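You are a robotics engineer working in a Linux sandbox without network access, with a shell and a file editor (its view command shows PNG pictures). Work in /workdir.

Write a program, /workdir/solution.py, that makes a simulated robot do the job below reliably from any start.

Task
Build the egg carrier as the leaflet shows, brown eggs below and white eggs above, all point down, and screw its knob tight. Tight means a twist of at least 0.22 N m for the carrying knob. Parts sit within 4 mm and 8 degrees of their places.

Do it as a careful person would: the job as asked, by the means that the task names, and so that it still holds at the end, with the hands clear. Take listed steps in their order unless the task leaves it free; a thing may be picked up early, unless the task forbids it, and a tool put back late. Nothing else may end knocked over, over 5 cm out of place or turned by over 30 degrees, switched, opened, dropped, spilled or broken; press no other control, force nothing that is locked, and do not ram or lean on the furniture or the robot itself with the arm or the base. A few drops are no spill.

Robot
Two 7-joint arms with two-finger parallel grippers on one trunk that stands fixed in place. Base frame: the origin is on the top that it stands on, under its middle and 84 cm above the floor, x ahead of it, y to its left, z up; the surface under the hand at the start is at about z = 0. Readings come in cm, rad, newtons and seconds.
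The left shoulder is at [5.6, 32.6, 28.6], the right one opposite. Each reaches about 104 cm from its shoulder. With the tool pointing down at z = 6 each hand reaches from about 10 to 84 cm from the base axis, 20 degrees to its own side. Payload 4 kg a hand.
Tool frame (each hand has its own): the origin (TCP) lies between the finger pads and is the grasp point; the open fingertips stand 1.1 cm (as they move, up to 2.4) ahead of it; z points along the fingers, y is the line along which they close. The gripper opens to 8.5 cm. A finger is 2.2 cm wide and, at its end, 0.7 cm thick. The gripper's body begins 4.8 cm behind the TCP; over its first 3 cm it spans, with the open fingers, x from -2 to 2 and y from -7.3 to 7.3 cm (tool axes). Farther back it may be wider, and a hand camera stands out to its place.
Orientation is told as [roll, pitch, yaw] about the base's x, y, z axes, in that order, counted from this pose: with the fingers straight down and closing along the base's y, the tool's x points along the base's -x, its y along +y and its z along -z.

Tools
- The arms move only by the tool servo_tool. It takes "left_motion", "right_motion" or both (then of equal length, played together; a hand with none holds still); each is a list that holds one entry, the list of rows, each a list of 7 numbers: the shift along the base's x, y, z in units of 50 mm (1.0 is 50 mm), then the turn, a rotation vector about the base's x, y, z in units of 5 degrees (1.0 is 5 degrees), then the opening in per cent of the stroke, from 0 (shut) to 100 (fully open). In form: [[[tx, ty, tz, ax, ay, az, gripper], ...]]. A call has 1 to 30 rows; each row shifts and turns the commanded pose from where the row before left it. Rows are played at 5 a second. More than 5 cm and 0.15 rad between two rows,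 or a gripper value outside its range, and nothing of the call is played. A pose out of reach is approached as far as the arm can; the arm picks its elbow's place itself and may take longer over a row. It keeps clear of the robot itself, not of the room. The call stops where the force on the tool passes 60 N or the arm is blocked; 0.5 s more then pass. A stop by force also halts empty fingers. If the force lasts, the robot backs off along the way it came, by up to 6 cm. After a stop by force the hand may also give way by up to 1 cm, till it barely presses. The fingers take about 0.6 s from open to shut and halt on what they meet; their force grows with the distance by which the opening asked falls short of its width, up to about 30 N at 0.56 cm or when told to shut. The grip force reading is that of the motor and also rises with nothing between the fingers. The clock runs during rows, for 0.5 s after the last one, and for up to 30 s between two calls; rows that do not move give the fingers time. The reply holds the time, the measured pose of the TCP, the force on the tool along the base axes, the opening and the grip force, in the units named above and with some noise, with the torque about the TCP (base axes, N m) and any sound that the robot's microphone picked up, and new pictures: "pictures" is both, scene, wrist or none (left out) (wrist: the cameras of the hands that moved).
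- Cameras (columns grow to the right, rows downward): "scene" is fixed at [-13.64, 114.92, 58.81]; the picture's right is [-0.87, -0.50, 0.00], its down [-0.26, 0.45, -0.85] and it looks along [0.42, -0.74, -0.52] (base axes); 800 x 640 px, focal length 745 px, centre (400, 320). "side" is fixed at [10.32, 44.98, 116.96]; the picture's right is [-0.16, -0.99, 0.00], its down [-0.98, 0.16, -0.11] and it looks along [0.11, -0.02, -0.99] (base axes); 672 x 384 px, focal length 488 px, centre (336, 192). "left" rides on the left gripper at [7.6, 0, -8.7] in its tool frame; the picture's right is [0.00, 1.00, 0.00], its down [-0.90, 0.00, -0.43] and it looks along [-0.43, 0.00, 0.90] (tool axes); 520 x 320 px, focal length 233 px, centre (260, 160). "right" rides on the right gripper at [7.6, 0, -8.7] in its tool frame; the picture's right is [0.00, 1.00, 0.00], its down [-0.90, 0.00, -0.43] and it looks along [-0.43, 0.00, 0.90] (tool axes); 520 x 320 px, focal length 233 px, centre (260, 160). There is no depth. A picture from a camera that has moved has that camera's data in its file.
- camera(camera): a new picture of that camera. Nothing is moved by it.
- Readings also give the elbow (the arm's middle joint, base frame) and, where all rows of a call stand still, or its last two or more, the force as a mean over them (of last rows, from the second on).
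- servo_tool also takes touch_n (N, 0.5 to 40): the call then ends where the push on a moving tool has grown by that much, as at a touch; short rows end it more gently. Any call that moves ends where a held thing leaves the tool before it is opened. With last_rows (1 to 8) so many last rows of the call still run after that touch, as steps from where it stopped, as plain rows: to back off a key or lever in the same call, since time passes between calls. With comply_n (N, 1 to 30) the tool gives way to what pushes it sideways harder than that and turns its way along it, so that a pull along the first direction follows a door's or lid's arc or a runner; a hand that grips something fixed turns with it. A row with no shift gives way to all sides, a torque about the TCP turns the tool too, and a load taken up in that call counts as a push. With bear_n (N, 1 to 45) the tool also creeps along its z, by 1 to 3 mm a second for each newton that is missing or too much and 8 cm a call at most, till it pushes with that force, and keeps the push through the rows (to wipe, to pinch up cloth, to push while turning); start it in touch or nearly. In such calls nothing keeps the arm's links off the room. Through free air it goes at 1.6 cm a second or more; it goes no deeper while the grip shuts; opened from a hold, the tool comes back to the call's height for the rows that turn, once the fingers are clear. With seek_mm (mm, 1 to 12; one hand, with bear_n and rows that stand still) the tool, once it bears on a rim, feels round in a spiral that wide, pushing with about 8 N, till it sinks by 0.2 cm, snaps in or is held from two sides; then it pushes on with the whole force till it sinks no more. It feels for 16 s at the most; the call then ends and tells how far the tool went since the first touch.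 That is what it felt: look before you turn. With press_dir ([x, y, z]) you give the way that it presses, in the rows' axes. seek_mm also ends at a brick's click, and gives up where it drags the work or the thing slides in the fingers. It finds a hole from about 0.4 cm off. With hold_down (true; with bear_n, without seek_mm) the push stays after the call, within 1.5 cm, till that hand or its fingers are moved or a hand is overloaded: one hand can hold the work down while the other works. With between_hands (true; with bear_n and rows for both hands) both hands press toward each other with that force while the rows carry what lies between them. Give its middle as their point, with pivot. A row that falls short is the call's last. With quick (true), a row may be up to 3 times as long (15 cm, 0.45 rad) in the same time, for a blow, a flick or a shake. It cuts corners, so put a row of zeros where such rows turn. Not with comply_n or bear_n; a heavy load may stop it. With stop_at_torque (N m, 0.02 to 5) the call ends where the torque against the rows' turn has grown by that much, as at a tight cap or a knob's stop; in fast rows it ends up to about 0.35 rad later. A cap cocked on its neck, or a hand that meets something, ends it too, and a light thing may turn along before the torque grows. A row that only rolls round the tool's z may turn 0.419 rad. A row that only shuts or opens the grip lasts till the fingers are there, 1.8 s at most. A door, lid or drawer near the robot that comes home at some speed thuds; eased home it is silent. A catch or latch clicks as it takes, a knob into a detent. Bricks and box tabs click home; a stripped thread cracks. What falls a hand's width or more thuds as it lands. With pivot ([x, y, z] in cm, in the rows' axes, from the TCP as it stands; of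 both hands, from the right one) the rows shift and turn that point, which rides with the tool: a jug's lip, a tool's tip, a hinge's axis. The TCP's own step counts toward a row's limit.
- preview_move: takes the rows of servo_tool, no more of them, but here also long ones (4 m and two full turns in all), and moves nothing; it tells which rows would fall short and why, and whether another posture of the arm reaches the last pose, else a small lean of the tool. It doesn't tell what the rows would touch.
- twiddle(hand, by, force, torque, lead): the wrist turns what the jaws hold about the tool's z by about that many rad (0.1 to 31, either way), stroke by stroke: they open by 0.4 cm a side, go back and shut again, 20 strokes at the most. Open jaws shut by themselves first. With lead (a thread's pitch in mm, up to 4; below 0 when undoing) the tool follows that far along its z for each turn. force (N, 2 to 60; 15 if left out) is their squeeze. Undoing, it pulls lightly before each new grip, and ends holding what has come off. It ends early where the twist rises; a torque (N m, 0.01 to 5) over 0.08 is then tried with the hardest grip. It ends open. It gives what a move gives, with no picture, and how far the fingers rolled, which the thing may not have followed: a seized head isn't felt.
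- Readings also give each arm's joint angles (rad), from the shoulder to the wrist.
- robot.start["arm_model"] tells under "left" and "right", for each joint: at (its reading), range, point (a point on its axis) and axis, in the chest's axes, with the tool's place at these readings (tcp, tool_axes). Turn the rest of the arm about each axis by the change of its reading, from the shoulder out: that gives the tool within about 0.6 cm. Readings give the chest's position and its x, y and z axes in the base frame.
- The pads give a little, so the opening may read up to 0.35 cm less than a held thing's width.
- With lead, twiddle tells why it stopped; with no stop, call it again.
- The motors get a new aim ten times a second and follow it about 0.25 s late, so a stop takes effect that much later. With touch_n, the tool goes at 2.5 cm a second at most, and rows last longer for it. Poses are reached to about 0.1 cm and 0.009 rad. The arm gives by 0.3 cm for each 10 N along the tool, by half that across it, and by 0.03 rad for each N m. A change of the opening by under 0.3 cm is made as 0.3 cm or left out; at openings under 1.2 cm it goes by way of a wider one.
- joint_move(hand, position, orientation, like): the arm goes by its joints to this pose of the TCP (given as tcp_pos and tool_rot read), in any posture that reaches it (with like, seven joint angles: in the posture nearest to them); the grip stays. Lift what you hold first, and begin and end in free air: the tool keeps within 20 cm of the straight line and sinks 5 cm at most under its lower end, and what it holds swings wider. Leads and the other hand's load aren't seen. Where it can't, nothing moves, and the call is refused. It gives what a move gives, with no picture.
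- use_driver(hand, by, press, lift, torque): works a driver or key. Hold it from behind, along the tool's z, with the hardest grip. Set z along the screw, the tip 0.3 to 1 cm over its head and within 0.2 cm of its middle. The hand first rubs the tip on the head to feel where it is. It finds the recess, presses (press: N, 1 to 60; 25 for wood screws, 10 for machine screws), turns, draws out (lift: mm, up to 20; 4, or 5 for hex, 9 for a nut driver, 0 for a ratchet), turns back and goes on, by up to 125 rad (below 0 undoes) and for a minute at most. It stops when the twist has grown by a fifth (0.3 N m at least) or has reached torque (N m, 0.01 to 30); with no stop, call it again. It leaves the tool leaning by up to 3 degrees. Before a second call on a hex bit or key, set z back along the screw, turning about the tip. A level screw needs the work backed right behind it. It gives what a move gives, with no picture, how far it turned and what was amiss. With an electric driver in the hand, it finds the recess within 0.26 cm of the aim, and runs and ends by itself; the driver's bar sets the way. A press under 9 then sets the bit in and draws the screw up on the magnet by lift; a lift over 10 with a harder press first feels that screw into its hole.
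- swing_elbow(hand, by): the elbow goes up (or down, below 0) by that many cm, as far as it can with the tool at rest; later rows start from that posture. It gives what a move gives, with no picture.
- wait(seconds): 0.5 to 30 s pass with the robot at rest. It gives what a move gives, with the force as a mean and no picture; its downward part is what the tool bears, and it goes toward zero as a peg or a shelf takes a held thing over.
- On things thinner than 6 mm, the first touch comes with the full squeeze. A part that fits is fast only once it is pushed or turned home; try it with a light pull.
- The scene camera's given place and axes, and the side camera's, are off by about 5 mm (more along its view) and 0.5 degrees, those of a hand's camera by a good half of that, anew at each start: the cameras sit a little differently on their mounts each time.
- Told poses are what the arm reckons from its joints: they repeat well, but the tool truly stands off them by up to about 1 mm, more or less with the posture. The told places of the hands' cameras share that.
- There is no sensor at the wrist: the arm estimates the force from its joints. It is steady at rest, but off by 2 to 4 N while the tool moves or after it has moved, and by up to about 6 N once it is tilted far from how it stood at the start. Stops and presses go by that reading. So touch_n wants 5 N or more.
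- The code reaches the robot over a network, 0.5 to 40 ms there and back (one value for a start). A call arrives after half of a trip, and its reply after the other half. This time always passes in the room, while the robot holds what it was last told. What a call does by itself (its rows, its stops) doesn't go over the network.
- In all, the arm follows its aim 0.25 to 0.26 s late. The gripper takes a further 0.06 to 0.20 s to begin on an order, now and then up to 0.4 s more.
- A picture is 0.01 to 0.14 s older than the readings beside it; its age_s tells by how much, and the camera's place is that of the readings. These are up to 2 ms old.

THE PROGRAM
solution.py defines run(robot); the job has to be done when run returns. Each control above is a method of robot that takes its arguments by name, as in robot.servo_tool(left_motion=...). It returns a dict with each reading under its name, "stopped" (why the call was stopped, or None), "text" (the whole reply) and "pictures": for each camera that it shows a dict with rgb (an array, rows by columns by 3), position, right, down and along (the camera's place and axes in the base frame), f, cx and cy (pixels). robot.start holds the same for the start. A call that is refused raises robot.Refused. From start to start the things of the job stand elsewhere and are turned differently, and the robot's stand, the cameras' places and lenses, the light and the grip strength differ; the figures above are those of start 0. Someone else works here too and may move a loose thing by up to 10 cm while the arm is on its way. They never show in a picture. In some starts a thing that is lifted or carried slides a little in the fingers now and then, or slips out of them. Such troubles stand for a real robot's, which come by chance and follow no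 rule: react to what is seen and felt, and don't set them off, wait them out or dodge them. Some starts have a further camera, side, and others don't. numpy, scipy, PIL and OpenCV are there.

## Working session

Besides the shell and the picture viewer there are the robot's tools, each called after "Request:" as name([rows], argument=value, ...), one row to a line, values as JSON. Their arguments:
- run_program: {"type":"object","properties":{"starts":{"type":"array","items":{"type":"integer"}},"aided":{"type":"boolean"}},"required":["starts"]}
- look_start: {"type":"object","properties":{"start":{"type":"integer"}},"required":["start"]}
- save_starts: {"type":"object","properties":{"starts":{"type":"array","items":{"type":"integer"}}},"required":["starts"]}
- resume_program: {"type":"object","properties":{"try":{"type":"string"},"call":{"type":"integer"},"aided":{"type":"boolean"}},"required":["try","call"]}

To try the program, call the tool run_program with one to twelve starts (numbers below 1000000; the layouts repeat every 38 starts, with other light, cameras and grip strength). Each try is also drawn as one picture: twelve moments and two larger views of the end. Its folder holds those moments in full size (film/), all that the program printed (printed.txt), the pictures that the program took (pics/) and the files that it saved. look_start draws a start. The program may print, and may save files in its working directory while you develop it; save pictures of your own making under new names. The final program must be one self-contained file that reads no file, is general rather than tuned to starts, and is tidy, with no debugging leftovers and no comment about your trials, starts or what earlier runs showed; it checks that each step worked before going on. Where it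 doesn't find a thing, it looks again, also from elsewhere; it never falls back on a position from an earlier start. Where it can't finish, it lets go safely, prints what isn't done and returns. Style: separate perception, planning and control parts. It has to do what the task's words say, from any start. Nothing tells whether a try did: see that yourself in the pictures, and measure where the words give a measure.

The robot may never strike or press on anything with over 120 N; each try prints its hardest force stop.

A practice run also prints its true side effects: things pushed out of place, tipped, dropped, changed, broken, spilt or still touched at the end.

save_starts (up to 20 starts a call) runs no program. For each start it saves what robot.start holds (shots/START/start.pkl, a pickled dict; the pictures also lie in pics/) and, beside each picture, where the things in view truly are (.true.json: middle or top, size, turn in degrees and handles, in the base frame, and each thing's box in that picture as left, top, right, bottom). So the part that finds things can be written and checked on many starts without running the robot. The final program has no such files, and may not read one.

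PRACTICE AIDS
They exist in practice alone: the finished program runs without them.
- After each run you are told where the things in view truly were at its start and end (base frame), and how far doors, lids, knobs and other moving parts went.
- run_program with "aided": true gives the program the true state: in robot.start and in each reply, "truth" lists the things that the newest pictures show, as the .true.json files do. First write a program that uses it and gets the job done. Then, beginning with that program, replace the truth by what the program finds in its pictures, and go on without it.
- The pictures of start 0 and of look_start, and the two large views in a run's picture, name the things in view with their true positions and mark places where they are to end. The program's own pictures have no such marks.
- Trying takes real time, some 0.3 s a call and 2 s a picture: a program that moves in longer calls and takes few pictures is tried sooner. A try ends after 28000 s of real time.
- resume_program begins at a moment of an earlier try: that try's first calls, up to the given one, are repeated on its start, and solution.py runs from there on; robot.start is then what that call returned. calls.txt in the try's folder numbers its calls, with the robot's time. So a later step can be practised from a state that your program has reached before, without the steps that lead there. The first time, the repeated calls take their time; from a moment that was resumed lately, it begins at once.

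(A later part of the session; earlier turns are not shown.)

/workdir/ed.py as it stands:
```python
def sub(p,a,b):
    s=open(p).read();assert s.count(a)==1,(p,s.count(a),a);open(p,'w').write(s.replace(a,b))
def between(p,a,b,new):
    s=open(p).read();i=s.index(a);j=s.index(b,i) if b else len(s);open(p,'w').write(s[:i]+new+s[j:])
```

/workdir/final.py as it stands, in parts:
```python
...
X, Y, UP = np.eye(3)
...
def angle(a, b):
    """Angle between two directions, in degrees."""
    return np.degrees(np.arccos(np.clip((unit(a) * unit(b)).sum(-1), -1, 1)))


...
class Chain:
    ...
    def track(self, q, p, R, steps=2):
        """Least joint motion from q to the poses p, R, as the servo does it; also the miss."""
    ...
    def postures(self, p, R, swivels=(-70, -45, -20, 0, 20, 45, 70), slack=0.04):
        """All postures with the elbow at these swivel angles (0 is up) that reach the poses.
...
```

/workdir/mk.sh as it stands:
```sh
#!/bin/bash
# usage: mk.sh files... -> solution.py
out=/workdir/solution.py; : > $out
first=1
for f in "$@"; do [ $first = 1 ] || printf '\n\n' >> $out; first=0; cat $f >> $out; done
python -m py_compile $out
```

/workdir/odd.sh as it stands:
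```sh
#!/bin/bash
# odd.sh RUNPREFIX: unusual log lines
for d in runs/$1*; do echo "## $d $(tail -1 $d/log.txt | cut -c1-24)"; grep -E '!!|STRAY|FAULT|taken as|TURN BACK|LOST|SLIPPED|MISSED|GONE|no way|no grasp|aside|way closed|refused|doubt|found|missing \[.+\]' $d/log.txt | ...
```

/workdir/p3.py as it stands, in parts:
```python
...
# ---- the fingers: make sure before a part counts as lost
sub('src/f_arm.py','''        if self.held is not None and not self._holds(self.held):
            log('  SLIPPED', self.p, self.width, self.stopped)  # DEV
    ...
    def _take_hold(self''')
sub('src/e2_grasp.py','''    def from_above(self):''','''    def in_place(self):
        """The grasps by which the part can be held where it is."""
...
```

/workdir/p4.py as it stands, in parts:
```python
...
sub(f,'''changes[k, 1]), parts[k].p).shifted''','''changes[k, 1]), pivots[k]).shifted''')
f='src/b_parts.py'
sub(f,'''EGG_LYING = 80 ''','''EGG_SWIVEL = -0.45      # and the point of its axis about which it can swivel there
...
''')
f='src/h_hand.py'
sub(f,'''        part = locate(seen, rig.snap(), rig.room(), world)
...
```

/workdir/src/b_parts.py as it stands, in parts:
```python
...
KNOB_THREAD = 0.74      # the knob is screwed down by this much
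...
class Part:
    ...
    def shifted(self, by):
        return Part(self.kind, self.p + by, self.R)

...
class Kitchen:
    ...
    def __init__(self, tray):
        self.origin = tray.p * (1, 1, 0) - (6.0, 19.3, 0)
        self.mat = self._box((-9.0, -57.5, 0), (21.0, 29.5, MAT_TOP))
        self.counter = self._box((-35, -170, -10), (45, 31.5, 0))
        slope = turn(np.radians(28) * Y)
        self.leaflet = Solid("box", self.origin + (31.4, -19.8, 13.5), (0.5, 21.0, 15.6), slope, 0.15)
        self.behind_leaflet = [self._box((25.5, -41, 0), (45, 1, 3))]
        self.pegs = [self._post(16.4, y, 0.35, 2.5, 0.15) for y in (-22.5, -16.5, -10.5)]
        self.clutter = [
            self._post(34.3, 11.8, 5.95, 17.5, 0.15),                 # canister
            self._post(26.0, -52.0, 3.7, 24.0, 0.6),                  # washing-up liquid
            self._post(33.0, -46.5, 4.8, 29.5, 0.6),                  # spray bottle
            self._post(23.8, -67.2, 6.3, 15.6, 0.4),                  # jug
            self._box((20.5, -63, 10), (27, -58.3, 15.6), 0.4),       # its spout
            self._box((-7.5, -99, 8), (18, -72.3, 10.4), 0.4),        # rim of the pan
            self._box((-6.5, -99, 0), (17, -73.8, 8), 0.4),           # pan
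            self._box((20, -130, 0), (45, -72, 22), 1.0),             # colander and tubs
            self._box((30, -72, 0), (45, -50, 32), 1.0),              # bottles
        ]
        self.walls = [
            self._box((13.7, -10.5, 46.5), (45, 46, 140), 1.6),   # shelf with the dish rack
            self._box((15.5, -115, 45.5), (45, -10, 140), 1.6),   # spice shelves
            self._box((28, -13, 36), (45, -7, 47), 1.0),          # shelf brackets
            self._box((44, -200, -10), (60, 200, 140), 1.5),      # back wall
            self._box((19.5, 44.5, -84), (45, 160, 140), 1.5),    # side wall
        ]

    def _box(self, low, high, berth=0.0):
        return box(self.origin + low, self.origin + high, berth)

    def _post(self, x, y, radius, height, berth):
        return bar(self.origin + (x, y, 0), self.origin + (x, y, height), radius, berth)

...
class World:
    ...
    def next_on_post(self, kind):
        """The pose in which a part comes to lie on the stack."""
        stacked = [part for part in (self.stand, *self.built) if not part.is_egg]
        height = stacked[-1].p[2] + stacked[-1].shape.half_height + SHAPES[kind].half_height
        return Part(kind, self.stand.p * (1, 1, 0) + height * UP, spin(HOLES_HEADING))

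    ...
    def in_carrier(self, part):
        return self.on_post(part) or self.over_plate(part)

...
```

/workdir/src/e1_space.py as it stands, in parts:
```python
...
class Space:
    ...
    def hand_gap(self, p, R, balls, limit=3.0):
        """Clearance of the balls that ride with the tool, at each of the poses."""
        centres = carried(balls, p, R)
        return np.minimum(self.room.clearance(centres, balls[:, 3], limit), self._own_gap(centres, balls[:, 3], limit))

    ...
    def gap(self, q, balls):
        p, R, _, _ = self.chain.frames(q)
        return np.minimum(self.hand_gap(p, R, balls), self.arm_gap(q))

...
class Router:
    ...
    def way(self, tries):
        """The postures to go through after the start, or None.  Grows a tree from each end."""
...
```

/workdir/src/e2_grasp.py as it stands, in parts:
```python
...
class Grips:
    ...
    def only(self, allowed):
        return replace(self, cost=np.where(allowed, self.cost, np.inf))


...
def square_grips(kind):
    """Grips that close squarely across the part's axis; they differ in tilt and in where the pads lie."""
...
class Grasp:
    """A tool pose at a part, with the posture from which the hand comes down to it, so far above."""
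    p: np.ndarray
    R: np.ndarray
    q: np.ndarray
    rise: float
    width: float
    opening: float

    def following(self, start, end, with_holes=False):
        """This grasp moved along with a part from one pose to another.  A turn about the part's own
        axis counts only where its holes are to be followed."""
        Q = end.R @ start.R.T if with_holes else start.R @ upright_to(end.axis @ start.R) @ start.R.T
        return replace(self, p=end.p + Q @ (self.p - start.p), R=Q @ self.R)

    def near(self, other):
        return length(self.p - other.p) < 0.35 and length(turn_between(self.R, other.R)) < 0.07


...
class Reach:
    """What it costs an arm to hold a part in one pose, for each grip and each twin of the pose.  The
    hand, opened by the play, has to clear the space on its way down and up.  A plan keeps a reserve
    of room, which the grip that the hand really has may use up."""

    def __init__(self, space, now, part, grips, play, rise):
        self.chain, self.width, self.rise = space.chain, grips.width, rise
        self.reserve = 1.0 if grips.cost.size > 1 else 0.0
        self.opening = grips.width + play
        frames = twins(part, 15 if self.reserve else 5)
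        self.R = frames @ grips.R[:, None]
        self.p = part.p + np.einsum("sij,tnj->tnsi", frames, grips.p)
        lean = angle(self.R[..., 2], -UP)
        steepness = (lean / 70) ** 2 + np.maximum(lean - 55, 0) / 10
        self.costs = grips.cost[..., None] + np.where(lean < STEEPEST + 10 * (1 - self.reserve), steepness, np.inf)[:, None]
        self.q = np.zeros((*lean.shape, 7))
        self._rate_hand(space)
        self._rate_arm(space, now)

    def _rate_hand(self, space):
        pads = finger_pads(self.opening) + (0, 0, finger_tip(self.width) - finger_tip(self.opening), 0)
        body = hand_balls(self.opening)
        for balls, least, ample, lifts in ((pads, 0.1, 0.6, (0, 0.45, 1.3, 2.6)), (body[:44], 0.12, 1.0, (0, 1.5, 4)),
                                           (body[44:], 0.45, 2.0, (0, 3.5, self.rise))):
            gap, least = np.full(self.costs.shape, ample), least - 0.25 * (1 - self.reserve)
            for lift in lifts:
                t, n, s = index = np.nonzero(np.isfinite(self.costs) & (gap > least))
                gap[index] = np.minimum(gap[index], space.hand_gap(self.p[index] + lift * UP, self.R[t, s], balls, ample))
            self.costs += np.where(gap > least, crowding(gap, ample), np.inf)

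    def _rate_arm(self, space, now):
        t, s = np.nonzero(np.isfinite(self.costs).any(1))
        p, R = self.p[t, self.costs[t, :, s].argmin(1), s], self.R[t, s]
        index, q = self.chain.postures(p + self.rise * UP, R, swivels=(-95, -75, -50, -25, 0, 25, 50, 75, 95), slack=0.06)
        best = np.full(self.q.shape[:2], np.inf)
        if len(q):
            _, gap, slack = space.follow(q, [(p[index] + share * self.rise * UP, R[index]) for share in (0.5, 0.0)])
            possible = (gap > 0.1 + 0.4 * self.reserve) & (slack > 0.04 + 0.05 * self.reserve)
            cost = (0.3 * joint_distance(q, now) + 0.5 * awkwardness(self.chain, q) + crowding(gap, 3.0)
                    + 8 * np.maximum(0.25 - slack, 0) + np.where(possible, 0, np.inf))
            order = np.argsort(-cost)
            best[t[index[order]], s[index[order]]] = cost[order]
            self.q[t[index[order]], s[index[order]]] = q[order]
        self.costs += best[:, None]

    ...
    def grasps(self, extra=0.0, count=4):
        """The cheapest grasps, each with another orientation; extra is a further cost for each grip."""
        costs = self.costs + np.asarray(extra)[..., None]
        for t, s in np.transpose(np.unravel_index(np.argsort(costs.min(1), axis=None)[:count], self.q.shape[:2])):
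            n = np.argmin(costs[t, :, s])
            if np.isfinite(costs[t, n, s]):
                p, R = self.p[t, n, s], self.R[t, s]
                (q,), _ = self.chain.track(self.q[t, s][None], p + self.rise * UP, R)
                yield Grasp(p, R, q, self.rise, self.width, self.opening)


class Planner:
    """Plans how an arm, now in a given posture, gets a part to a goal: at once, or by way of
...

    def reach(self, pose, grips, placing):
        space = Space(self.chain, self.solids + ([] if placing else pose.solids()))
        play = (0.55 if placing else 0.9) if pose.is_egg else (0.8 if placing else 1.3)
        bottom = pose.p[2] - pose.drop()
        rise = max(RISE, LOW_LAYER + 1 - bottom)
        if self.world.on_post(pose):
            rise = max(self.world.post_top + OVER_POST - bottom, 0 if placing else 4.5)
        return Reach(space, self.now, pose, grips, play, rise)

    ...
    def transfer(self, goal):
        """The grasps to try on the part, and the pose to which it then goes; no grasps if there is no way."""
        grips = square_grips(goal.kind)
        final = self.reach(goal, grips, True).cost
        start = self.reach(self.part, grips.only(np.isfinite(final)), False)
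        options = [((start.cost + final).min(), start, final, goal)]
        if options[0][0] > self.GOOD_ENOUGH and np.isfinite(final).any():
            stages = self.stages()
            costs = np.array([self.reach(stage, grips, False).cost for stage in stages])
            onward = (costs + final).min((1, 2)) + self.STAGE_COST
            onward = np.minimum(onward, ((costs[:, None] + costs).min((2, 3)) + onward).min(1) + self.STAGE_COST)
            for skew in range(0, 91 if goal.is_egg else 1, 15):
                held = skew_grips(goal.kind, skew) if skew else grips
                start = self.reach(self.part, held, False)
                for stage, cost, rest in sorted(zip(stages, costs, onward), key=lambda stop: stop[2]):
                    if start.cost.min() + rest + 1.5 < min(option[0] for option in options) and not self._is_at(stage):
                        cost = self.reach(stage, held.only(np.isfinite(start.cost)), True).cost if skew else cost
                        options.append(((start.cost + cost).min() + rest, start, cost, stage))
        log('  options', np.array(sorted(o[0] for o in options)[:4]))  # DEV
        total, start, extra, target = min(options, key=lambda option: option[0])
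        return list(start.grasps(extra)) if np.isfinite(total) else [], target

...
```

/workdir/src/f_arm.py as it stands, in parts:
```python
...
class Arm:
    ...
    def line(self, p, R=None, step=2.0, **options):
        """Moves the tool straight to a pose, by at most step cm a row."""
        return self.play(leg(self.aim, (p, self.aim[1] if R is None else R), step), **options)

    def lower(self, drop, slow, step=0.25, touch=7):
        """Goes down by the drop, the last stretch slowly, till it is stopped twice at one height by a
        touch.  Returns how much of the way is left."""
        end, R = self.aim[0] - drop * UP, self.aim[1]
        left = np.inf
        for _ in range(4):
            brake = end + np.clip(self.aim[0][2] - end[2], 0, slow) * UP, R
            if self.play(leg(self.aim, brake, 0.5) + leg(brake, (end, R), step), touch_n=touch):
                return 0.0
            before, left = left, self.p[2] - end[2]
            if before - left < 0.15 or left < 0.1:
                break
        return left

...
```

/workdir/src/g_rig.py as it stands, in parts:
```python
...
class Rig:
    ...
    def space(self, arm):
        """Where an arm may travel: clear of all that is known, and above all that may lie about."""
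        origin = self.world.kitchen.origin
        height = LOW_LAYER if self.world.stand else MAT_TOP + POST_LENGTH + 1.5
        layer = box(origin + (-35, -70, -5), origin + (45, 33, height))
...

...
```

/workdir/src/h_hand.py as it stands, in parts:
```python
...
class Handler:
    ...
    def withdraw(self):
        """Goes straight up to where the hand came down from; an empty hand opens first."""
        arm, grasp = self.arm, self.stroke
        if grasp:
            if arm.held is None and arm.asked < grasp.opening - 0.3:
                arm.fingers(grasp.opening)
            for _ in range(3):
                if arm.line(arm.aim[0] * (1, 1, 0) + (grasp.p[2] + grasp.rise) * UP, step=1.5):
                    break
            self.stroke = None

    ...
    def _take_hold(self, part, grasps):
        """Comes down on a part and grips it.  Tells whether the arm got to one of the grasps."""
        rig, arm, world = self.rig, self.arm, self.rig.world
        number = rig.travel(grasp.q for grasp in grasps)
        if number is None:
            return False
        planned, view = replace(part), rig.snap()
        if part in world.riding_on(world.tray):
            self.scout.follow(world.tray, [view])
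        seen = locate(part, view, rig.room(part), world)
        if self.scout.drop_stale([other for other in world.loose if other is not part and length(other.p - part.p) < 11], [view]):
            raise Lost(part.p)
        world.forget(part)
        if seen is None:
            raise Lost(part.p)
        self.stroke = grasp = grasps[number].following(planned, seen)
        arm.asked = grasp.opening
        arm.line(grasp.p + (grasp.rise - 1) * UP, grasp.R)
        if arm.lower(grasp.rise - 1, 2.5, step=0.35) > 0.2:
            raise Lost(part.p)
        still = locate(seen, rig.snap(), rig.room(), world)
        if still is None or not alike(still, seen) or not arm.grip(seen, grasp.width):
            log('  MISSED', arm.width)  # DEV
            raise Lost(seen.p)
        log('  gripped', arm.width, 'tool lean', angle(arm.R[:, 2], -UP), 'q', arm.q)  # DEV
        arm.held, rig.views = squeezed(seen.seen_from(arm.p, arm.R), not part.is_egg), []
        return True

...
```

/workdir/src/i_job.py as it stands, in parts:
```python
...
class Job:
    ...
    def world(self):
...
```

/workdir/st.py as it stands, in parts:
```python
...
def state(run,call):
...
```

```bash
cd /workdir && cp -r src src_bak6 && cat > p6.py <<'EOF'
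from ed import *
g='src/e2_grasp.py'
sub(g,'''    """A tool pose at a part, with the posture from which the hand comes down to it, so far above."""
    p: np.ndarray
    R: np.ndarray
    q: np.ndarray
    rise: float
    width: float
    opening: float
''','''    """A tool pose at a part, with the posture from which the hand comes down to it, so far above.  way
    is how the tool moves for each cm that it rises from there."""
    p: np.ndarray
    R: np.ndarray
    q: np.ndarray
    rise: float
    width: float
    opening: float
    way: np.ndarray = field(default_factory=lambda: UP)
''')
sub(g,'''    hand, opened by the play, has to clear the space on its way down and up.  A plan keeps a reserve
    of room, which the grip that the hand really has may use up."""

    def __init__(self, space, now, part, grips, play, rise):''','''    hand, opened by the play, has to clear the space on its way down and up, which is upright or slanted
    as the tool is.  A plan keeps a reserve of room, which the grip that the hand really has may use up."""

    def __init__(self, space, now, part, grips, play, rise, slanted):''')
sub(g,'''        lean = angle(self.R[..., 2], -UP)
''','''        self.ways = UP - slanted * self.R[..., 2] * (1, 1, 0)
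        lean = angle(self.R[..., 2], -UP)
''')
sub(g,'''                gap[index] = np.minimum(gap[index], space.hand_gap(self.p[index] + lift * UP, self.R[t, s], balls, ample))
''','''                p = self.p[index] + lift * self.ways[t, s]
                gap[index] = np.minimum(gap[index], space.hand_gap(p, self.R[t, s], balls, ample))
''')
sub(g,'''        p, R = self.p[t, self.costs[t, :, s].argmin(1), s], self.R[t, s]
        index, q = self.chain.postures(p + self.rise * UP, R, swivels=(-95, -75, -50, -25, 0, 25, 50, 75, 95), slack=0.06)
''','''        p, R, lift = self.p[t, self.costs[t, :, s].argmin(1), s], self.R[t, s], self.rise * self.ways[t, s]
        index, q = self.chain.postures(p + lift, R, swivels=(-95, -75, -50, -25, 0, 25, 50, 75, 95), slack=0.06)
''')
sub(g,'''[(p[index] + share * self.rise * UP, R[index]) for share in (0.5, 0.0)])''','''[((p + share * lift)[index], R[index]) for share in (0.5, 0.0)])''')
sub(g,'''                p, R = self.p[t, n, s], self.R[t, s]
                (q,), _ = self.chain.track(self.q[t, s][None], p + self.rise * UP, R)
                yield Grasp(p, R, q, self.rise, self.width, self.opening)''','''                p, R, way = self.p[t, n, s], self.R[t, s], self.ways[t, s]
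                (q,), _ = self.chain.track(self.q[t, s][None], p + self.rise * way, R)
                yield Grasp(p, R, q, self.rise, self.width, self.opening, way)''')
sub(g,'''    def reach(self, pose, grips, placing):''','''    def reach(self, pose, grips, placing, slanted=False):''')
sub(g,'''grips, play, rise)

    def in_place''','''grips, play, rise, slanted)

    def in_place''')
sub(g,'''        """The grasps to try on the part, and the pose to which it then goes; no grasps if there is no way."""
        grips = square_grips(goal.kind)
        final = self.reach(goal, grips, True).cost
        start = self.reach(self.part, grips.only(np.isfinite(final)), False)
''','''        """The grasps to try on the part, and the pose to which it then goes; no grasps if there is no way.
        Where there is no room over the part, the hand comes to it on a slant."""
        grasps, target = self._transfer(goal, False)
        return (grasps, target) if grasps or self.world.in_carrier(self.part) else self._transfer(goal, True)

    def _transfer(self, goal, slanted):
        grips = square_grips(goal.kind)
        final = self.reach(goal, grips, True).cost
        start = self.reach(self.part, grips.only(np.isfinite(final)), False, slanted)
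''')
sub(g,'''                start = self.reach(self.part, held, False)
''','''                start = self.reach(self.part, held, False, slanted)
''')
a='src/f_arm.py'
sub(a,'''    def lower(self, drop, slow, step=0.25, touch=7):''','''    def lower(self, drop, slow, step=0.25, touch=7, way=UP):''')
sub(a,'''        end, R = self.aim[0] - drop * UP, self.aim[1]''','''        end, R = self.aim[0] - drop * way, self.aim[1]''')
sub(a,'''0, slow) * UP, R''','''0, slow) * way, R''')
h='src/h_hand.py'
sub(h,'''        """Goes straight up to where''','''        """Goes back up to where''')
sub(h,'''arm.line(arm.aim[0] * (1, 1, 0) + (grasp.p[2] + grasp.rise) * UP, step=1.5):''','''arm.line(arm.aim[0] + (grasp.p[2] + grasp.rise - arm.aim[0][2]) * grasp.way, step=1.5):''')
sub(h,'''        arm.line(grasp.p + (grasp.rise - 1) * UP, grasp.R)
        if arm.lower(grasp.rise - 1, 2.5, step=0.35) > 0.2:''','''        arm.line(grasp.p + (grasp.rise - 1) * grasp.way, grasp.R)
        if arm.lower(grasp.rise - 1, 2.5, step=0.35, way=grasp.way) > 0.2:''')
b='src/b_parts.py'
between(b,"            self._post(23.8, -67.2, 6.3","            self._box((20, -130",'''            self._post(23.8, -67.2, 6.25, 15.6, 0.1),                 # jug
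            self._box((20.5, -63, 0), (27, -58.3, 15.6), 0.3),        # its spout
            self._box((-7.5, -99, 0), (17.7, -72.4, 10.4), 0.1),      # pan
''')
EOF
python p6.py && ./mk.sh src/*.py && cat > t42.py <<'EOF'
from st import *
import time
run='024_start203';w,ch,q,fx,m=state(run,520);k=[p for p in w.loose if p.kind=='knob'][0]
goal=w.next_on_post('knob').shifted(KNOB_THREAD*UP)
def show(w,k):
    pl=Planner(w,ch,q,fx,k);g=square_grips('knob')
    for sl in (False,True):
        r=pl.reach(k,g,False,sl);ok=np.isfinite(r.costs);print(sl,'start feasible',ok.sum(),r.costs.min())
    t0=time.time();gs,t=pl.transfer(goal);print(len(gs),t.p,t.lean,time.time()-t0)
    for gr in gs: print('  lean',angle(gr.R[:,2],-UP).round(),'z',gr.R[:,2],'p',gr.p,gr.way)
show(w,k)
for d in ((.2,0,0),(0,-.2,0),(.2,-.2,0),(.4,-.4,0)):
    k2=k.shifted(np.array(d));w.loose=[k2];print(d);show(w,k2)
EOF
python t42.py
```

```text
False start feasible 7 4.31590016943273
True start feasible 7 4.341821242448633
4 [32.1  15.28  3.2 ] 89.99999999999999 16.4130859375
  lean 53.0 z [ 0.65 -0.45 -0.61] p [ 40.37 -15.69   2.47] [0. 0. 1.]
  lean 60.0 z [ 0.71 -0.49 -0.5 ] p [ 40.29 -15.63   2.32] [0. 0. 1.]
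  lean 45.0 z [ 0.58 -0.4  -0.71] p [ 40.47 -15.75   2.61] [0. 0. 1.]
  lean 38.0 z [ 0.5  -0.35 -0.79] p [ 40.58 -15.83   2.74] [0. 0. 1.]
(0.2, 0, 0)
False start feasible 6 4.646941333911545
True start feasible 6 4.850806415697242
4 [32.1  15.28  3.2 ] 89.99999999999999 16.30606460571289
  lean 60.0 z [ 0.71 -0.49 -0.5 ] p [ 40.49 -15.63   2.32] [0. 0. 1.]
  lean 53.0 z [ 0.65 -0.45 -0.61] p [ 40.57 -15.69   2.47] [0. 0. 1.]
  lean 45.0 z [ 0.58 -0.4  -0.71] p [ 40.67 -15.75   2.61] [0. 0. 1.]
  lean 45.0 z [ 0.58 -0.4  -0.71] p [ 40.67 -15.75   2.61] [0. 0. 1.]
(0, -0.2, 0)
False start feasible 6 4.42453989444217
True start feasible 6 4.551119469621131
4 [32.1  15.28  3.2 ] 89.99999999999999 15.60590147972107
  lean 53.0 z [ 0.65 -0.45 -0.61] p [ 40.37 -15.89   2.47] [0. 0. 1.]
  lean 60.0 z [ 0.71 -0.49 -0.5 ] p [ 40.29 -15.83   2.32] [0. 0. 1.]
  lean 45.0 z [ 0.58 -0.4  -0.71] p [ 40.47 -15.95   2.61] [0. 0. 1.]
  lean 45.0 z [ 0.58 -0.4  -0.71] p [ 40.47 -15.95   2.61] [0. 0. 1.]
(0.2, -0.2, 0)
False start feasible 6 4.869736235062272
True start feasible 6 5.280612334468536
4 [32.1  15.28  3.2 ] 89.99999999999999 16.398397207260132
  lean 60.0 z [ 0.71 -0.49 -0.5 ] p [ 40.49 -15.83   2.32] [0. 0. 1.]
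  lean 53.0 z [ 0.65 -0.45 -0.61] p [ 40.57 -15.89   2.47] [0. 0. 1.]
  lean 45.0 z [ 0.58 -0.4  -0.71] p [ 40.67 -15.95   2.61] [0. 0. 1.]
  lean 45.0 z [ 0.58 -0.4  -0.71] p [ 40.67 -15.95   2.61] [0. 0. 1.]
(0.4, -0.4, 0)
False start feasible 0 inf
True start feasible 0 inf
0 [27.06 51.51 22.06] 0.0 31.84515619277954
```

```bash
cd /workdir && cp src_bak6/e2_grasp.py src_bak6/f_arm.py src_bak6/h_hand.py src/ && ./mk.sh src/*.py && sed -i 's/for sl in (False,True)/for sl in (False,)/; s/,False,sl)/,False)/; s/,gr.way)/)/' t42.py && python t42.py | head -6; ./odd.sh runs/024_start205 200 60; grep -n "MISSED" -B12 -A12 runs/024_start205/log.txt | cut -c1-220
```

```text
False start feasible 7 4.31590016943273
4 [32.1  15.28  3.2 ] 89.99999999999999 16.150089025497437
  lean 53.0 z [ 0.65 -0.45 -0.61] p [ 40.37 -15.69   2.47]
  lean 60.0 z [ 0.71 -0.49 -0.5 ] p [ 40.29 -15.63   2.32]
  lean 45.0 z [ 0.58 -0.4  -0.71] p [ 40.47 -15.75   2.61]
  lean 38.0 z [ 0.5  -0.35 -0.79] p [ 40.58 -15.83   2.74]
## runs/runs/024_start205* 
269-[509 p95 t840 c96]   hover tool lean 30.17 q [-2.15  0.36 -1.16  1.99 -0.19  1.17 -1.19]
270-[512 p95 t846 c96]     arm [26.75 51.82 16.96] None F [1.5, 0.1, 0.4] T [-0.12  0.44 -0.16] w 1.89 | None 
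271-[513 p96 t846 c96]   built long spacer [27.01 51.56 15.69] lean 0.4 off [ 0.01  0.01 -0.04] presence 0.59 1
272-[514 p96 t848 c96]     arm [26.74 51.88 16.45] [-0.01  0.06  0.81] F [1.2, 0.6, 2.0] T [-0.06  0.47 -0.24] w 1.89 | stopped in row 7 touch, as far along as the tool got 
273-[515 p96 t850 c96]     arm [26.73 51.88 16.45] [-0.02  0.06  0.81] F [1.8, 0.6, 1.2] T [-0.12  0.51 -0.35] w 1.89 | stopped in row 4 touch, as far along as the tool got 
274-[515 p96 t850 c96]   seated 0.01 tool off plan [0.01 0.02 0.04]
275-[518 p97 t853 c97]   built long spacer [26.99 51.58 15.18] lean 1.3 off [-0.    0.02  0.01] presence 0.82 1
276-[518 p97 t853 c97] == PLACE lid [27.   51.56 18.37]
277-[518 p97 t853 c99]   options [3.76]
278-[518 p97 t853 c99]   take lid [41.81 51.98  2.46] lean 0.0 yaw 30.0 4 to goal
279-[524 p98 t862 c99]   locate lid [41.83 52.03  2.47] lean 0.1 yaw 30.1 moved [0.02 0.05 0.01] presence 0.69
280-[527 p99 t867 c99]   locate lid [41.76 51.76  2.5 ] lean 0.1 yaw 31.0 moved [-0.06 -0.23  0.04] presence 0.37
281:[527 p99 t867 c99]   MISSED 3.51
282-[527 p99 t867 c99]   LOST [41.82 51.99  2.46]
283-[550 p102 t908 c101]   slid tray [33.41 71.32  2.28] by [ 0.05  0.02 -0.  ] presence 0.9
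284-[550 p102 t908 c102] found 13.0 ['lid [41.84 51.87  2.48] lean 0.1 yaw 30.6'] missing []
285-[550 p102 t908 c102] == PLACE lid [27.   51.56 18.37]
286-[550 p102 t908 c104]   options [3.96]
287-[550 p102 t908 c104]   take lid [41.84 51.87  2.48] lean 0.1 yaw 30.6 4 to goal
288-[555 p103 t918 c104]   locate lid [41.76 51.92  2.5 ] lean 0.0 yaw 30.2 moved [-0.08  0.04  0.02] presence 0.91
289-[558 p104 t923 c104]   locate lid [41.76 51.9   2.5 ] lean 0.0 yaw 30.0 moved [-0.06  0.02  0.02] presence 0.91
290-[559 p104 t924 c104]   gripped 2.08 tool lean 37.53 q [-1.42  1.39 -1.31  1.55  0.7   1.32  1.66]
291-[566 p105 t935 c105]   in hand lid [26.98 51.53 23.48] lean 0.7 yaw 29.8 slid [ 0.02  0.02 -0.02] [-0.14 -0.8  -0.29] presence 0.8 misfit 0.28 0.28
292-[566 p105 t935 c105]   taken as seen
293-[566 p105 t935 c105]   stand 0.5tail: cannot open 'runs/runs/024_start205*/log.txt' for reading: No such file or directory
grep: runs/runs/024_start205*/log.txt: No such file or directory
```

```bash
cd /workdir && cat src/d1_outline.py src/d3_track.py
```

```text
# =============================================================================
# Perception: outlines in pictures
# =============================================================================

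COLOURS = {     # ranges of hue (degrees), saturation and brightness
    "brown egg": ((8, 29), (0.27, 0.72), (0.08, 1.0)),
    "white egg": ((0, 360), (0.0, 0.33), (0.18, 1.0)),
    "short spacer": ((0, 360), (0.0, 0.3), (0.14, 1.0)),
    "long spacer": ((0, 360), (0.0, 0.3), (0.14, 1.0)),
    "plate": ((200, 240), (0.35, 1.0), (0.05, 1.0)),
    "lid": ((40, 68), (0.45, 1.0), (0.12, 1.0)),
    "knob": ((0, 360), (0.0, 0.45), (0.0, 0.42)),
    "stand": ((0, 360), (0.0, 0.5), (0.0, 1.0)),
    "tray": ((28.5, 40), (0.55, 1.0), (0.12, 1.0)),
}


def turned_outline(eyes, profile, step, centre=(0.0, 0.0)):
    """The edges that a turned profile shows to each of the eyes (n, 3).  Yields points (n, m, 3),
    the outward normals of their planes of sight, and which of them show."""
    profile, origin = np.array(profile, float), np.array([*centre, 0.0])
    runs = np.diff(profile, axis=0)
    faces = unit(np.stack([runs[:, 1], -runs[:, 0]], 1))
    for k, (r, z) in enumerate(profile[1:-1]):
        out = circle(1.0, n=int(np.clip(2 * np.pi * r / step, 10, 22 / step)))
        points = origin + r * out + z * UP
        sight = eyes[:, None] - points
        before, after = (face[0] * out + face[1] * UP for face in faces[k:k + 2])
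        first, second = (sight * before).sum(-1) > 0, (sight * after).sum(-1) > 0
        convex = runs[k, 0] * runs[k + 1, 1] > runs[k, 1] * runs[k + 1, 0]
        if r <= BORE and faces[k:k + 2, 0].min() < 0:
            shown = second if faces[k, 0] < 0 else first
        elif length(runs[k:k + 2]).min() > 0.45:
            shown = (first | second) & convex
        else:
            shown = (first != second) & convex
        normals = unit(np.cross(np.cross(UP, out), sight))
        normals *= np.where((normals * (before + after)).sum(-1, keepdims=True) < 0, -1, 1)
        yield np.broadcast_to(points, sight.shape), normals, shown
    for (r, low), (wider, rise) in zip(profile, runs):
        if wider == 0 and rise > 1.0:
            toward = (eyes - origin) * (1, 1, 0)
            cos = np.minimum(r / np.maximum(length(toward), 1e-9), 1.0)[:, None]
            heights = np.linspace(low, low + rise, 3 + int(rise / step))[1:-1, None] * UP
            for side in (-1, 1):
                out = cos * unit(toward) + side * np.sqrt(1 - cos ** 2) * np.cross(UP, unit(toward))
                points = origin + r * out[:, None] + heights
                steep = length(toward) > r + 0.15 * np.abs(eyes[:, 2])
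                yield points, np.broadcast_to(out[:, None], points.shape), np.tile(steep[:, None], len(heights))


def egg_outline(eyes, profile, step):
    r, z = np.array(profile).T
    rise = unit(np.stack([np.gradient(z), -np.gradient(r)], 1))[:, 1]
    toward = unit(eyes)[:, None]
    across = unit(np.cross(toward, (0.01, 0.02, 1.0)))
    cos, sin, _ = circle(1.0, n=round(16 / step)).T[..., None]
    ring, reach = cos * across + sin * np.cross(toward, across), 2.4
    for _ in range(2):
        lean = np.minimum(reach / length(eyes)[:, None, None], 0.9)
        normals = np.sqrt(1 - lean ** 2) * ring + lean * toward
        points = unit(normals * (1, 1, 0)) * np.interp(normals[..., 2:], rise, r) + np.interp(normals[..., 2:], rise, z) * UP
        reach = (points * normals).sum(-1, keepdims=True)
    return points, normals, np.ones(points.shape[:2], bool)


def tray_outline(eyes, step):
    for out, along in ((X, Y), (-X, Y), (Y, X), (-Y, X)):
        half, facing = along @ TRAY_HALF, (eyes - out * TRAY_HALF) @ out > 0
        for edge, shown in ((out + UP, ~facing), (out - UP, facing)):
            points = edge * TRAY_HALF + np.arange(step - half, half, 1.5 * step)[:, None] * along
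            normals = unit(np.cross(along, eyes[:, None] - points))
            normals *= np.where(normals @ edge < 0, -1, 1)[..., None]
            yield np.broadcast_to(points, normals.shape), normals, np.tile(shown[:, None], len(points))


def outline(kind, eyes, step):
    """Outline points of a kind of part in its own frame, for each eye: as turned_outline, joined."""
    shape, model = SHAPES[kind], Part(kind, np.zeros(3))

    def joined(pieces, solids=()):
        points, normals, shown = (np.concatenate(column, 1) for column in zip(*pieces))
        for solid in solids:
            shown &= solid.chord(points, eyes[:, None]) < 0.3
        return points, normals, shown

    if model.is_egg:
        return egg_outline(eyes, shape.profile, step)
    if kind == "tray":
        return joined(tray_outline(eyes, step))
    body = joined(turned_outline(eyes, shape.profile, step), [] if model.is_spacer else model.solids())
    if not shape.hole_ring:
        return body
    r, (_, low, high) = shape.hole_radius, shape.drums[0]
    wall = (r + 1, high), (r, high), (r, low), (r + 1, low)
    rims = [rim for hole in model.holes() for rim in turned_outline(eyes, wall, 1.4 * step, hole[:2])]
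    return joined([body, joined(rims, model.solids()[1:])])


def white_balanced(rgb):
    """The picture from 0 to 1, with the colour cast of its greyish areas taken out."""
    sample = rgb[::4, ::4].reshape(-1, 3)
    bright = sample.max(1)
    grey = sample[(sample.min(1) > 0.68 * bright) & (bright > 45) & (bright < 240)]
    cast = np.median(grey / grey.mean(1, keepdims=True), 0) if len(grey) > 100 else 1.0
    return np.clip(rgb / (255 * cast), 0, 1).astype(np.float32)


@dataclass
class Trace:
    """Outline points in a picture: the points and the normals of their planes of sight in the base
    frame, their pixels, the outward directions in the picture, pixels per cm, and which show."""
    points: np.ndarray
    normals: np.ndarray
    pixels: np.ndarray
    across: np.ndarray
    scale: np.ndarray
    shown: np.ndarray

    def only(self, keep):
        return Trace(*(value[keep] for value in vars(self).values()))


class View:
    """A picture.  mount, which all pictures of a camera share, is the shift and turn by which the
    camera truly sits off its told place; cover are the solids of the robot that stood in sight."""

    def __init__(self, picture, mount, cover=(), opening=None):
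        self.told_eye = np.array(picture["position"], float)
        self.told_axes = np.stack([picture[name] for name in ("right", "down", "along")], 1)
        self.f, self.centre = picture["f"], np.array([picture["cx"], picture["cy"]]) - 0.5
        self.mount, self.cover = mount, Obstacles(cover)
        rgb = cv2.GaussianBlur(np.asarray(picture["rgb"], np.float32), (0, 0), 0.7)
        self.tones, self.hsv = np.log(rgb + 30), cv2.cvtColor(white_balanced(rgb), cv2.COLOR_RGB2HSV)
        self.depth = np.full(rgb.shape[:2], np.inf, np.float32)
        if opening is not None:
            self._mask_hand(opening)
        self.depth[:3] = self.depth[-3:] = self.depth[:, :3] = self.depth[:, -3:] = -np.inf
        self._colours, self._grains = {}, {}

    def _mask_hand(self, opening):
        self.depth[-22:] = 0.0
        balls = hand_in_sight(opening)
        local = (balls[:, :3] - CAMERA_AT) @ CAMERA_AXES - self.mount[:3]
        for (x, y, z), r in sorted(zip(local, balls[:, 3]), key=lambda ball: -ball[0][2]):
            u, v = self.centre + self.f * np.array([x, y]) / z
            cv2.circle(self.depth, (round(u), round(v)), round(self.f * r / z) + 3, float(z - r), -1)

    @property
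    def eye(self):
        return self.told_eye + self.told_axes @ self.mount[:3]

    @property
    def axes(self):
        return self.told_axes @ turn(self.mount[3:])

    def project(self, points):
        """Pixels and depths of the points, and which of them are in the picture and clear of the hand."""
        local = (points - self.eye) @ self.axes
        depth = np.maximum(local[..., 2], 1e-3)
        pixels = self.centre + self.f * local[..., :2] / depth[..., None]
        return pixels, depth, (depth > 2) & (depth < self.at(self.depth, pixels))

    def at(self, image, pixels):
        """The values of an image at the nearest pixels."""
        u, v = np.moveaxis(np.clip(pixels + 0.5, 0, np.array(image.shape[1::-1]) - 1).astype(int), -1, 0)
        return image[v, u]

    def sees(self, points, room):
        seen = self.project(points)[2]
        seen[seen] = ~(room.hide(points[seen], self.eye) | self.cover.hide(points[seen], self.eye))
        return seen

    def traces(self, kind, centres, R, step):
        """The outlines of a kind of part, turned by R, at each of the centres; near ones share theirs."""
        _, first, cell = np.unique(np.round(centres / 4) @ (1e6, 1e3, 1), return_index=True, return_inverse=True)
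        points, normals, shown = outline(kind, (self.eye - centres[first]) @ R, step)
        order = np.argsort(~shown, 1, kind="stable")[:, :shown.sum(1).max()]
        points, normals, shown = (a[np.arange(len(first))[:, None], order] for a in (points @ R.T, normals @ R.T, shown))
        flat = (normals @ self.axes)[..., :2]
        points = centres[:, None] + points[cell]
        pixels, depth, clear = self.project(points)
        scale = self.f / (depth * length(flat)[cell] + 1e-6)
        return Trace(points, normals[cell], pixels, unit(flat)[cell], scale, shown[cell] & clear)

    def trace(self, part, room, step=0.3):
        """The outline points of a part that nothing hides."""
        trace = self.traces(part.kind, part.p[None], part.R, step)
        trace = trace.only(trace.shown)
        return trace.only(self.sees(trace.points, room))

    def colour(self, kind):
        """Where the picture has the colour of this kind of part."""
        if kind not in self._colours:
            low, high = np.array(COLOURS[kind]).T
            self._colours[kind] = ((self.hsv >= low - 1e-4) & (self.hsv <= high + 1e-4)).all(-1)
        return self._colours[kind]

    def grain(self, blur):
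        """The edges within about so many pixels: their doubled direction (two layers) and their clarity."""
        blur = round(2 * blur) / 2
        if blur not in self._grains:
            gx, gy = (cv2.Sobel(self.tones, -1, dx, 1 - dx, scale=0.125) for dx in (1, 0))
            tensor = np.dstack([(gx * gx - gy * gy).sum(-1), (2 * gx * gy).sum(-1), (gx * gx + gy * gy).sum(-1)])
            gain = np.exp(-2 * self.tones.mean(-1))
            noise = 4 * np.percentile((tensor[..., 2] / gain)[::4, ::4], 35) * gain + 0.02 ** 2
            tensor, noise = (cv2.GaussianBlur(layer, (0, 0), blur) for layer in (tensor, noise))
            self._grains[blur] = (tensor / (tensor[..., 2] + noise)[..., None]).astype(np.float16)
        return self._grains[blur]

    def hints(self, kind, points, size):
        """At which of the points the picture has the kind's colour and edges that run in several
        directions, within the size."""
        pixels, depth, clear = self.project(points)
        blur = np.clip(round(0.6 * size * self.f / np.median(depth[clear] if clear.any() else depth)), 2, 16)
        coloured = cv2.GaussianBlur(self.colour(kind).astype(np.float32), (0, 0), 1.5 * blur)
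        grain = self.at(self.grain(blur), pixels).astype(float)
        return (self.at(coloured, pixels) > 0.22) & (grain[:, 2] - length(grain[:, :2]) > 0.3)

    def agreement(self, kind, trace, blur=0.5):
        """For each outline point, from 0 to 1: does an edge of the right run and colour lie there?"""
        x, y = np.moveaxis(trace.across, -1, 0)
        edge = (self.at(self.grain(blur), trace.pixels)[..., :2] * np.stack([x * x - y * y, 2 * x * y], -1)).sum(-1)
        inside = self.at(self.colour(kind), trace.pixels - (2.0 + blur) * trace.across)
        return np.clip(edge, 0, 1) * np.where(inside, 1.0, 0.25)

    def edges(self, kind, trace, reach):
        """How many pixels outward of each outline point the likeliest edge lies, and its weight."""
        offsets = np.arange(-2 * round(reach) - 3, 2 * round(reach) + 4) / 2
        pixels = (trace.pixels[:, None] + offsets[:, None] * trace.across[:, None]).astype(np.float32)
        tones = cv2.remap(self.tones, pixels[..., 0], pixels[..., 1], cv2.INTER_LINEAR, borderMode=cv2.BORDER_REPLICATE)
        slope = length(tones[:, 2:] - tones[:, :-2])
        before, peak, after, offsets = slope[:, :-2], slope[:, 1:-1], slope[:, 2:], offsets[2:-2]
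        inside = self.at(self.colour(kind), pixels[:, 2:-2] - 2.5 * trace.across[:, None])
        weight = ((peak >= before) & (peak > after)) * peak ** 2 / (peak ** 2 + 0.06 ** 2) * np.where(inside, 1.0, 0.2)
        best = np.arange(len(peak)), np.argmax(weight * np.sqrt(peak) * np.exp(-(1.4 * offsets / reach) ** 2), 1)
        fraction = 0.25 * (before - after)[best] / np.minimum((before - 2 * peak + after)[best], -1e-6)
        return offsets[best[1]] + np.clip(fraction, -0.25, 0.25), weight[best]


def adjust(parts, spreads, views, rooms, reaches, mounts=(), frame=np.eye(3), pivot=0.0):
    """Moves the parts, and the given camera mounts, until the outlines lie on the pictures' edges.
    A part's spread tells how far it may be off: three shifts and three turns, along the frame's axes
    and about a pivot so far up its own axis.  Parts beyond the last spread ride on the first part.
    Each round looks for edges within its reach (cm).  Returns the moved parts."""
    bodies = [k if k < len(spreads) else 0 for k in range(len(parts))]
    stiffness = np.concatenate([*spreads, *[MOUNT_SPREAD] * len(mounts)]) ** -2.0
    moved = np.zeros(len(stiffness))
    for reach in reaches:
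        pivots = [part.at(pivot * UP) for part in parts]
        rows = [row for part, k, room in zip(parts, bodies, rooms) for view in views
                for row in _edge_rows(part, pivots[k], k, view, room, reach, mounts, len(moved))]
        if not rows:
            break
        J, miss, weight, slack = (np.concatenate(column) for column in zip(*rows))
        for k in range(2 * len(spreads)):
            J[:, 3 * k:3 * k + 3] = J[:, 3 * k:3 * k + 3] @ frame
        step = np.zeros(len(moved))
        for tolerance in (0.8, 0.5, 0.35, 0.3):
            trust = weight / (1 + ((miss - J @ step) / (tolerance * slack)) ** 2) ** 2 / (0.4 * slack) ** 2
            normal = J.T @ (J * trust[:, None]) + np.diag(stiffness)
            step = np.linalg.solve(normal, J.T @ (trust * miss) - stiffness * moved)
        moved += step
        changes = step.reshape(-1, 2, 3)
        parts = [part.turned(turn(frame @ changes[k, 1]), pivots[k]).shifted(frame @ changes[k, 0])
                 for part, k in zip(parts, bodies)]
        for mount, change in zip(mounts, changes[len(spreads):]):
            mount += change.ravel()
    return parts


def _edge_rows(part, pivot, index, view, room, reach, mounts, size):
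    """What one view's edges say about one part: derivatives, misses, weights and reach, in pixels."""
    trace = view.trace(part, room)
    if len(trace.points) > 4:
        slack = np.clip(reach * np.median(trace.scale), 1.5, 16)
        miss, weight = view.edges(part.kind, trace, slack)
        pull, J = trace.normals * trace.scale[:, None], np.zeros((len(miss), size))
        J[:, 6 * index:6 * index + 6] = np.hstack([pull, np.cross(trace.points - pivot, pull)])
        for k, mount in enumerate(mounts):
            if mount is view.mount:
                first = size - 6 * (len(mounts) - k)
                J[:, first:first + 6] = -np.hstack([pull @ view.axes, np.cross(trace.points - view.eye, pull) @ view.axes])
        yield J, miss, weight, np.full(len(miss), slack)


MOUNT_SPREAD = np.array([0.4, 0.4, 0.6, 0.008, 0.008, 0.008])


def tally(view, kind, trace, blur=0.5):
    """For six sides of an outline: the sum of its points' agreement, and their number."""
    side = np.argmax(trace.normals @ circle(1.0, n=6).T, -1)
    members = (side[..., None] == np.arange(6)) & trace.shown[..., None]
    return np.array([(view.agreement(kind, trace, blur)[..., None] * members).sum(-2), members.sum(-2)])


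def all_round(tallies):
    """From 0 to 1: how well an outline is borne out on all of its sides.  Little of it in sight counts as poor."""
    return np.exp(np.log((tallies[0] + 0.4) / (tallies[1] + 1.5)).mean(-1))


def support(part, views, room):
    return all_round(sum(tally(view, part.kind, view.trace(part, room)) for view in views))
# =============================================================================
# Perception: keeping track of known parts
# =============================================================================

TRACKING_REACHES = (0.5, 0.3, 0.15, 0.1)
THERE, LIKELY, GONE = 0.42, 0.3, 0.2    # presences: a part is seen, may well be there, or is missing
TOLERANCE, TOLERANCE_DEGREES = 0.4, 8.0


def presence(part, views, room, blur=0.5):
    """From 0 to 1: how much of the outline that should be in sight is there.  One half if little should."""
    agreed, count = sum(tally(view, part.kind, view.trace(part, room), blur) for view in views).sum(-1)
    return (agreed + 2) / (count + 4)


def alike(part, other, shift=0.55, degrees=12):
    """Whether two poses differ by no more than a single picture may err."""
    return length(part.p - other.p) < shift and angle(part.axis, other.axis) < degrees


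def blended(known, seen):
    """The known pose, moved a little toward one from a single picture, which errs more."""
    return known.shifted(0.3 * (seen.p - known.p))


def locate(part, view, room, world):
    """The part, with what a single picture adds to its known pose; None if it isn't there."""
    start, spread = settled(part, world, 3) or (part, FREE_SPREAD)
    seen = fit(start, np.minimum(spread, (0.4, 0.4, 0.04, 0.03, 0.03, 0.15)), [view], room, TRACKING_REACHES)
    log('  locate', tell(seen), 'moved', seen.p - part.p, 'presence', presence(seen, [view], room))  # DEV
    if presence(seen, [view], room) <= THERE:
        return None
    return blended(part, seen) if alike(part, seen) else seen


def group_rooms(group, solids):
    """What may hide each part of a group: the solids, and the rest of the group."""
    return [Obstacles(solids + [s for other in group if other is not part for s in other.solids()]) for part in group]


def group_presence(group, views, solids):
    agreed, count = sum(tally(view, part.kind, view.trace(part, room))
                        for part, room in zip(group, group_rooms(group, solids)) for view in views).sum(-1)
    return (agreed + 2) / (count + 4)


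def slid(group, views, solids):
    """The tray or the stand and its riders, moved a little as one to where the views show them; None if they don't."""
    spread = np.array([0.3, 0.3, 1e-3, 1e-4, 1e-4, 0.02 if group[0].kind == "tray" else 1e-4])
    seen = adjust(group, [spread], views, group_rooms(group, solids), TRACKING_REACHES)
    log('  slid', group[0].kind, seen[0].p, 'by', seen[0].p - group[0].p, 'presence', group_presence(seen, views, solids))  # DEV
    return seen if group_presence(seen, views, solids) > THERE else None


def moved_away(group, views, solids):
    """As slid, for a group that may be a hand's width away.  Its uppermost wide part gives it away."""
    lead = [part for part in group if part.shape.radius > 5][-1]
    found = best_place(lead.kind, views, Obstacles(solids), patch(lead.p - lead.drop() * UP, 11, 0.7))
    return found and slid([part.shifted((found.p - lead.p) * (1, 1, 0)) for part in group], views, solids)


def squeezed(held, square):
    """A part, given in the tool frame, after the fingers have centred it and, if so, set it square."""
    if square:
        across = unit(held.axis * (1, 0, 1))
        held = Part(held.kind, held.p, held.R @ upright_to(across @ held.R))
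    return held.shifted(-held.p[1] * Y)


def in_hand(held, p, R, view, room):
    """How the picture shows a held part to lie in the fingers of a tool at p, R; None if it doesn't.
    An egg or a spacer shows its lean and its distance poorly, so only a clear change counts for them."""
    part, closing = held.moved(p, R), R @ Y
    along = unit(part.axis - (part.axis @ closing) * closing + 1e-3 * R[:, 2])
    frame = np.stack([np.cross(closing, along), closing, along], 1)
    vague = part.is_egg or part.is_spacer
    turning = np.array([0.3, 0.06, 0.3, 0.1 if part.is_egg else 0.02, 0.15, 0.3])
    sliding = turning * (1, 1, 1, 0.01, 0.01, 0.01) if vague else turning

    def fitted(start, spread, reaches=FAR_REACHES):
        return adjust([start], [spread], [view], [room], reaches, frame=frame)[0]

    def cost(pose):
        return misfit(pose, [view], room) + 0.002 * angle(pose.axis, part.axis)

    seen = kept = fitted(part, sliding, NEAR_REACHES)
    if cost(kept) > 0.35:
        pads = p + R @ (0, 0, 1.2)
        slides = [fitted(part.shifted(-by * UP), sliding) for by in (0.6, 1.2)]
        swings = [fitted(part.turned(turn(by * closing), pads), turning) for by in (0, -0.25, 0.25, -0.6, 0.6)]
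        seen = min([kept] + slides + swings, key=cost)
    log('  in hand', tell(seen), 'slid', (seen.p - part.p) @ R, np.degrees(turn_between(part.R, seen.R) @ frame), 'presence', presence(seen, [view], room), 'misfit', cost(seen), cost(kept))  # DEV
    if presence(seen, [view], room) < LIKELY:
        return None
    if vague and cost(kept) - cost(seen) < (0.32 if alike(part, seen, 0.65, 17 if part.is_spacer else 7) else 0.12):
        seen = blended(part, kept)
    else: log('  taken as seen')  # DEV
    return seen.seen_from(p, R)


def turn_on_post(parts, views, rooms):
    """By how many degrees the first part, with the others on it, has turned round the post."""
    spread = np.array([0.04, 0.04, 0.05, 0.04, 0.04, 0.25])
    fits = [adjust([part.turned(spin(start), parts[0].p) for part in parts], [spread], views, rooms, FAR_REACHES)
            for start in (0, -18, 18)]
    misfits = [np.mean([misfit(part, views, room) for part, room in zip(poses, rooms)]) for poses in fits]
    best = fits[np.argmin(misfits + np.array([0, 0.03, 0.03]))][0]
    log('  on post', tell(best), 'misfits', np.array(misfits))  # DEV
    return (best.hole_turn - parts[0].hole_turn + 30) % 60 - 30


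def in_holes(tier, views, rooms):
    """The eggs of a full plate as the views show them, each swivelled in its hole; None where none sits."""
    seats = adjust(tier, [np.array([0.2, 0.2, 0.1, 0.04, 0.04, 0.25])], views, rooms, TRACKING_REACHES)
    eggs, swivel = [], np.array([0.008, 0.008, 0.2, 0.2, 0.2, 1e-3])
    for goal, seat, room in list(zip(tier, seats, rooms))[1:]:
        egg, = adjust([Part(seat.kind, seat.p)], [swivel], views, [room], NEAR_REACHES + (0.1,), pivot=EGG_SWIVEL)
        log('  in hole', tell(egg), 'off', egg.p - goal.p, 'presence', presence(egg, views, room), len(views))  # DEV
        eggs.append(egg if presence(egg, views, room) > THERE else None)
    return eggs


def as_built(goal, views, room):
    """The part as the views show it in or near its place in the carrier, or None if it isn't there."""
    spread = np.array([0.25, 0.25, 0.3, 0.2, 0.2, 0.2] if goal.is_egg else [0.05, 0.05, 0.3, 0.04, 0.04, 0.2])
    seen = fit(goal, spread, views, room, TRACKING_REACHES)
    log('  built', tell(seen), 'off', seen.p - goal.p, 'presence', presence(seen, views, room), len(views))  # DEV
    return seen if presence(seen, views, room) > THERE else None


def sits_well(seen, goal, share):
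    """Whether a part, if it was seen at all, uses no more than this share of the tolerance of its place."""
    if seen is None:
        return False
    askew = max(seen.lean, abs(seen.hole_turn) if goal.shape.hole_ring else 0)
    return length(seen.p - goal.p) < share * TOLERANCE and askew < share * TOLERANCE_DEGREES
```

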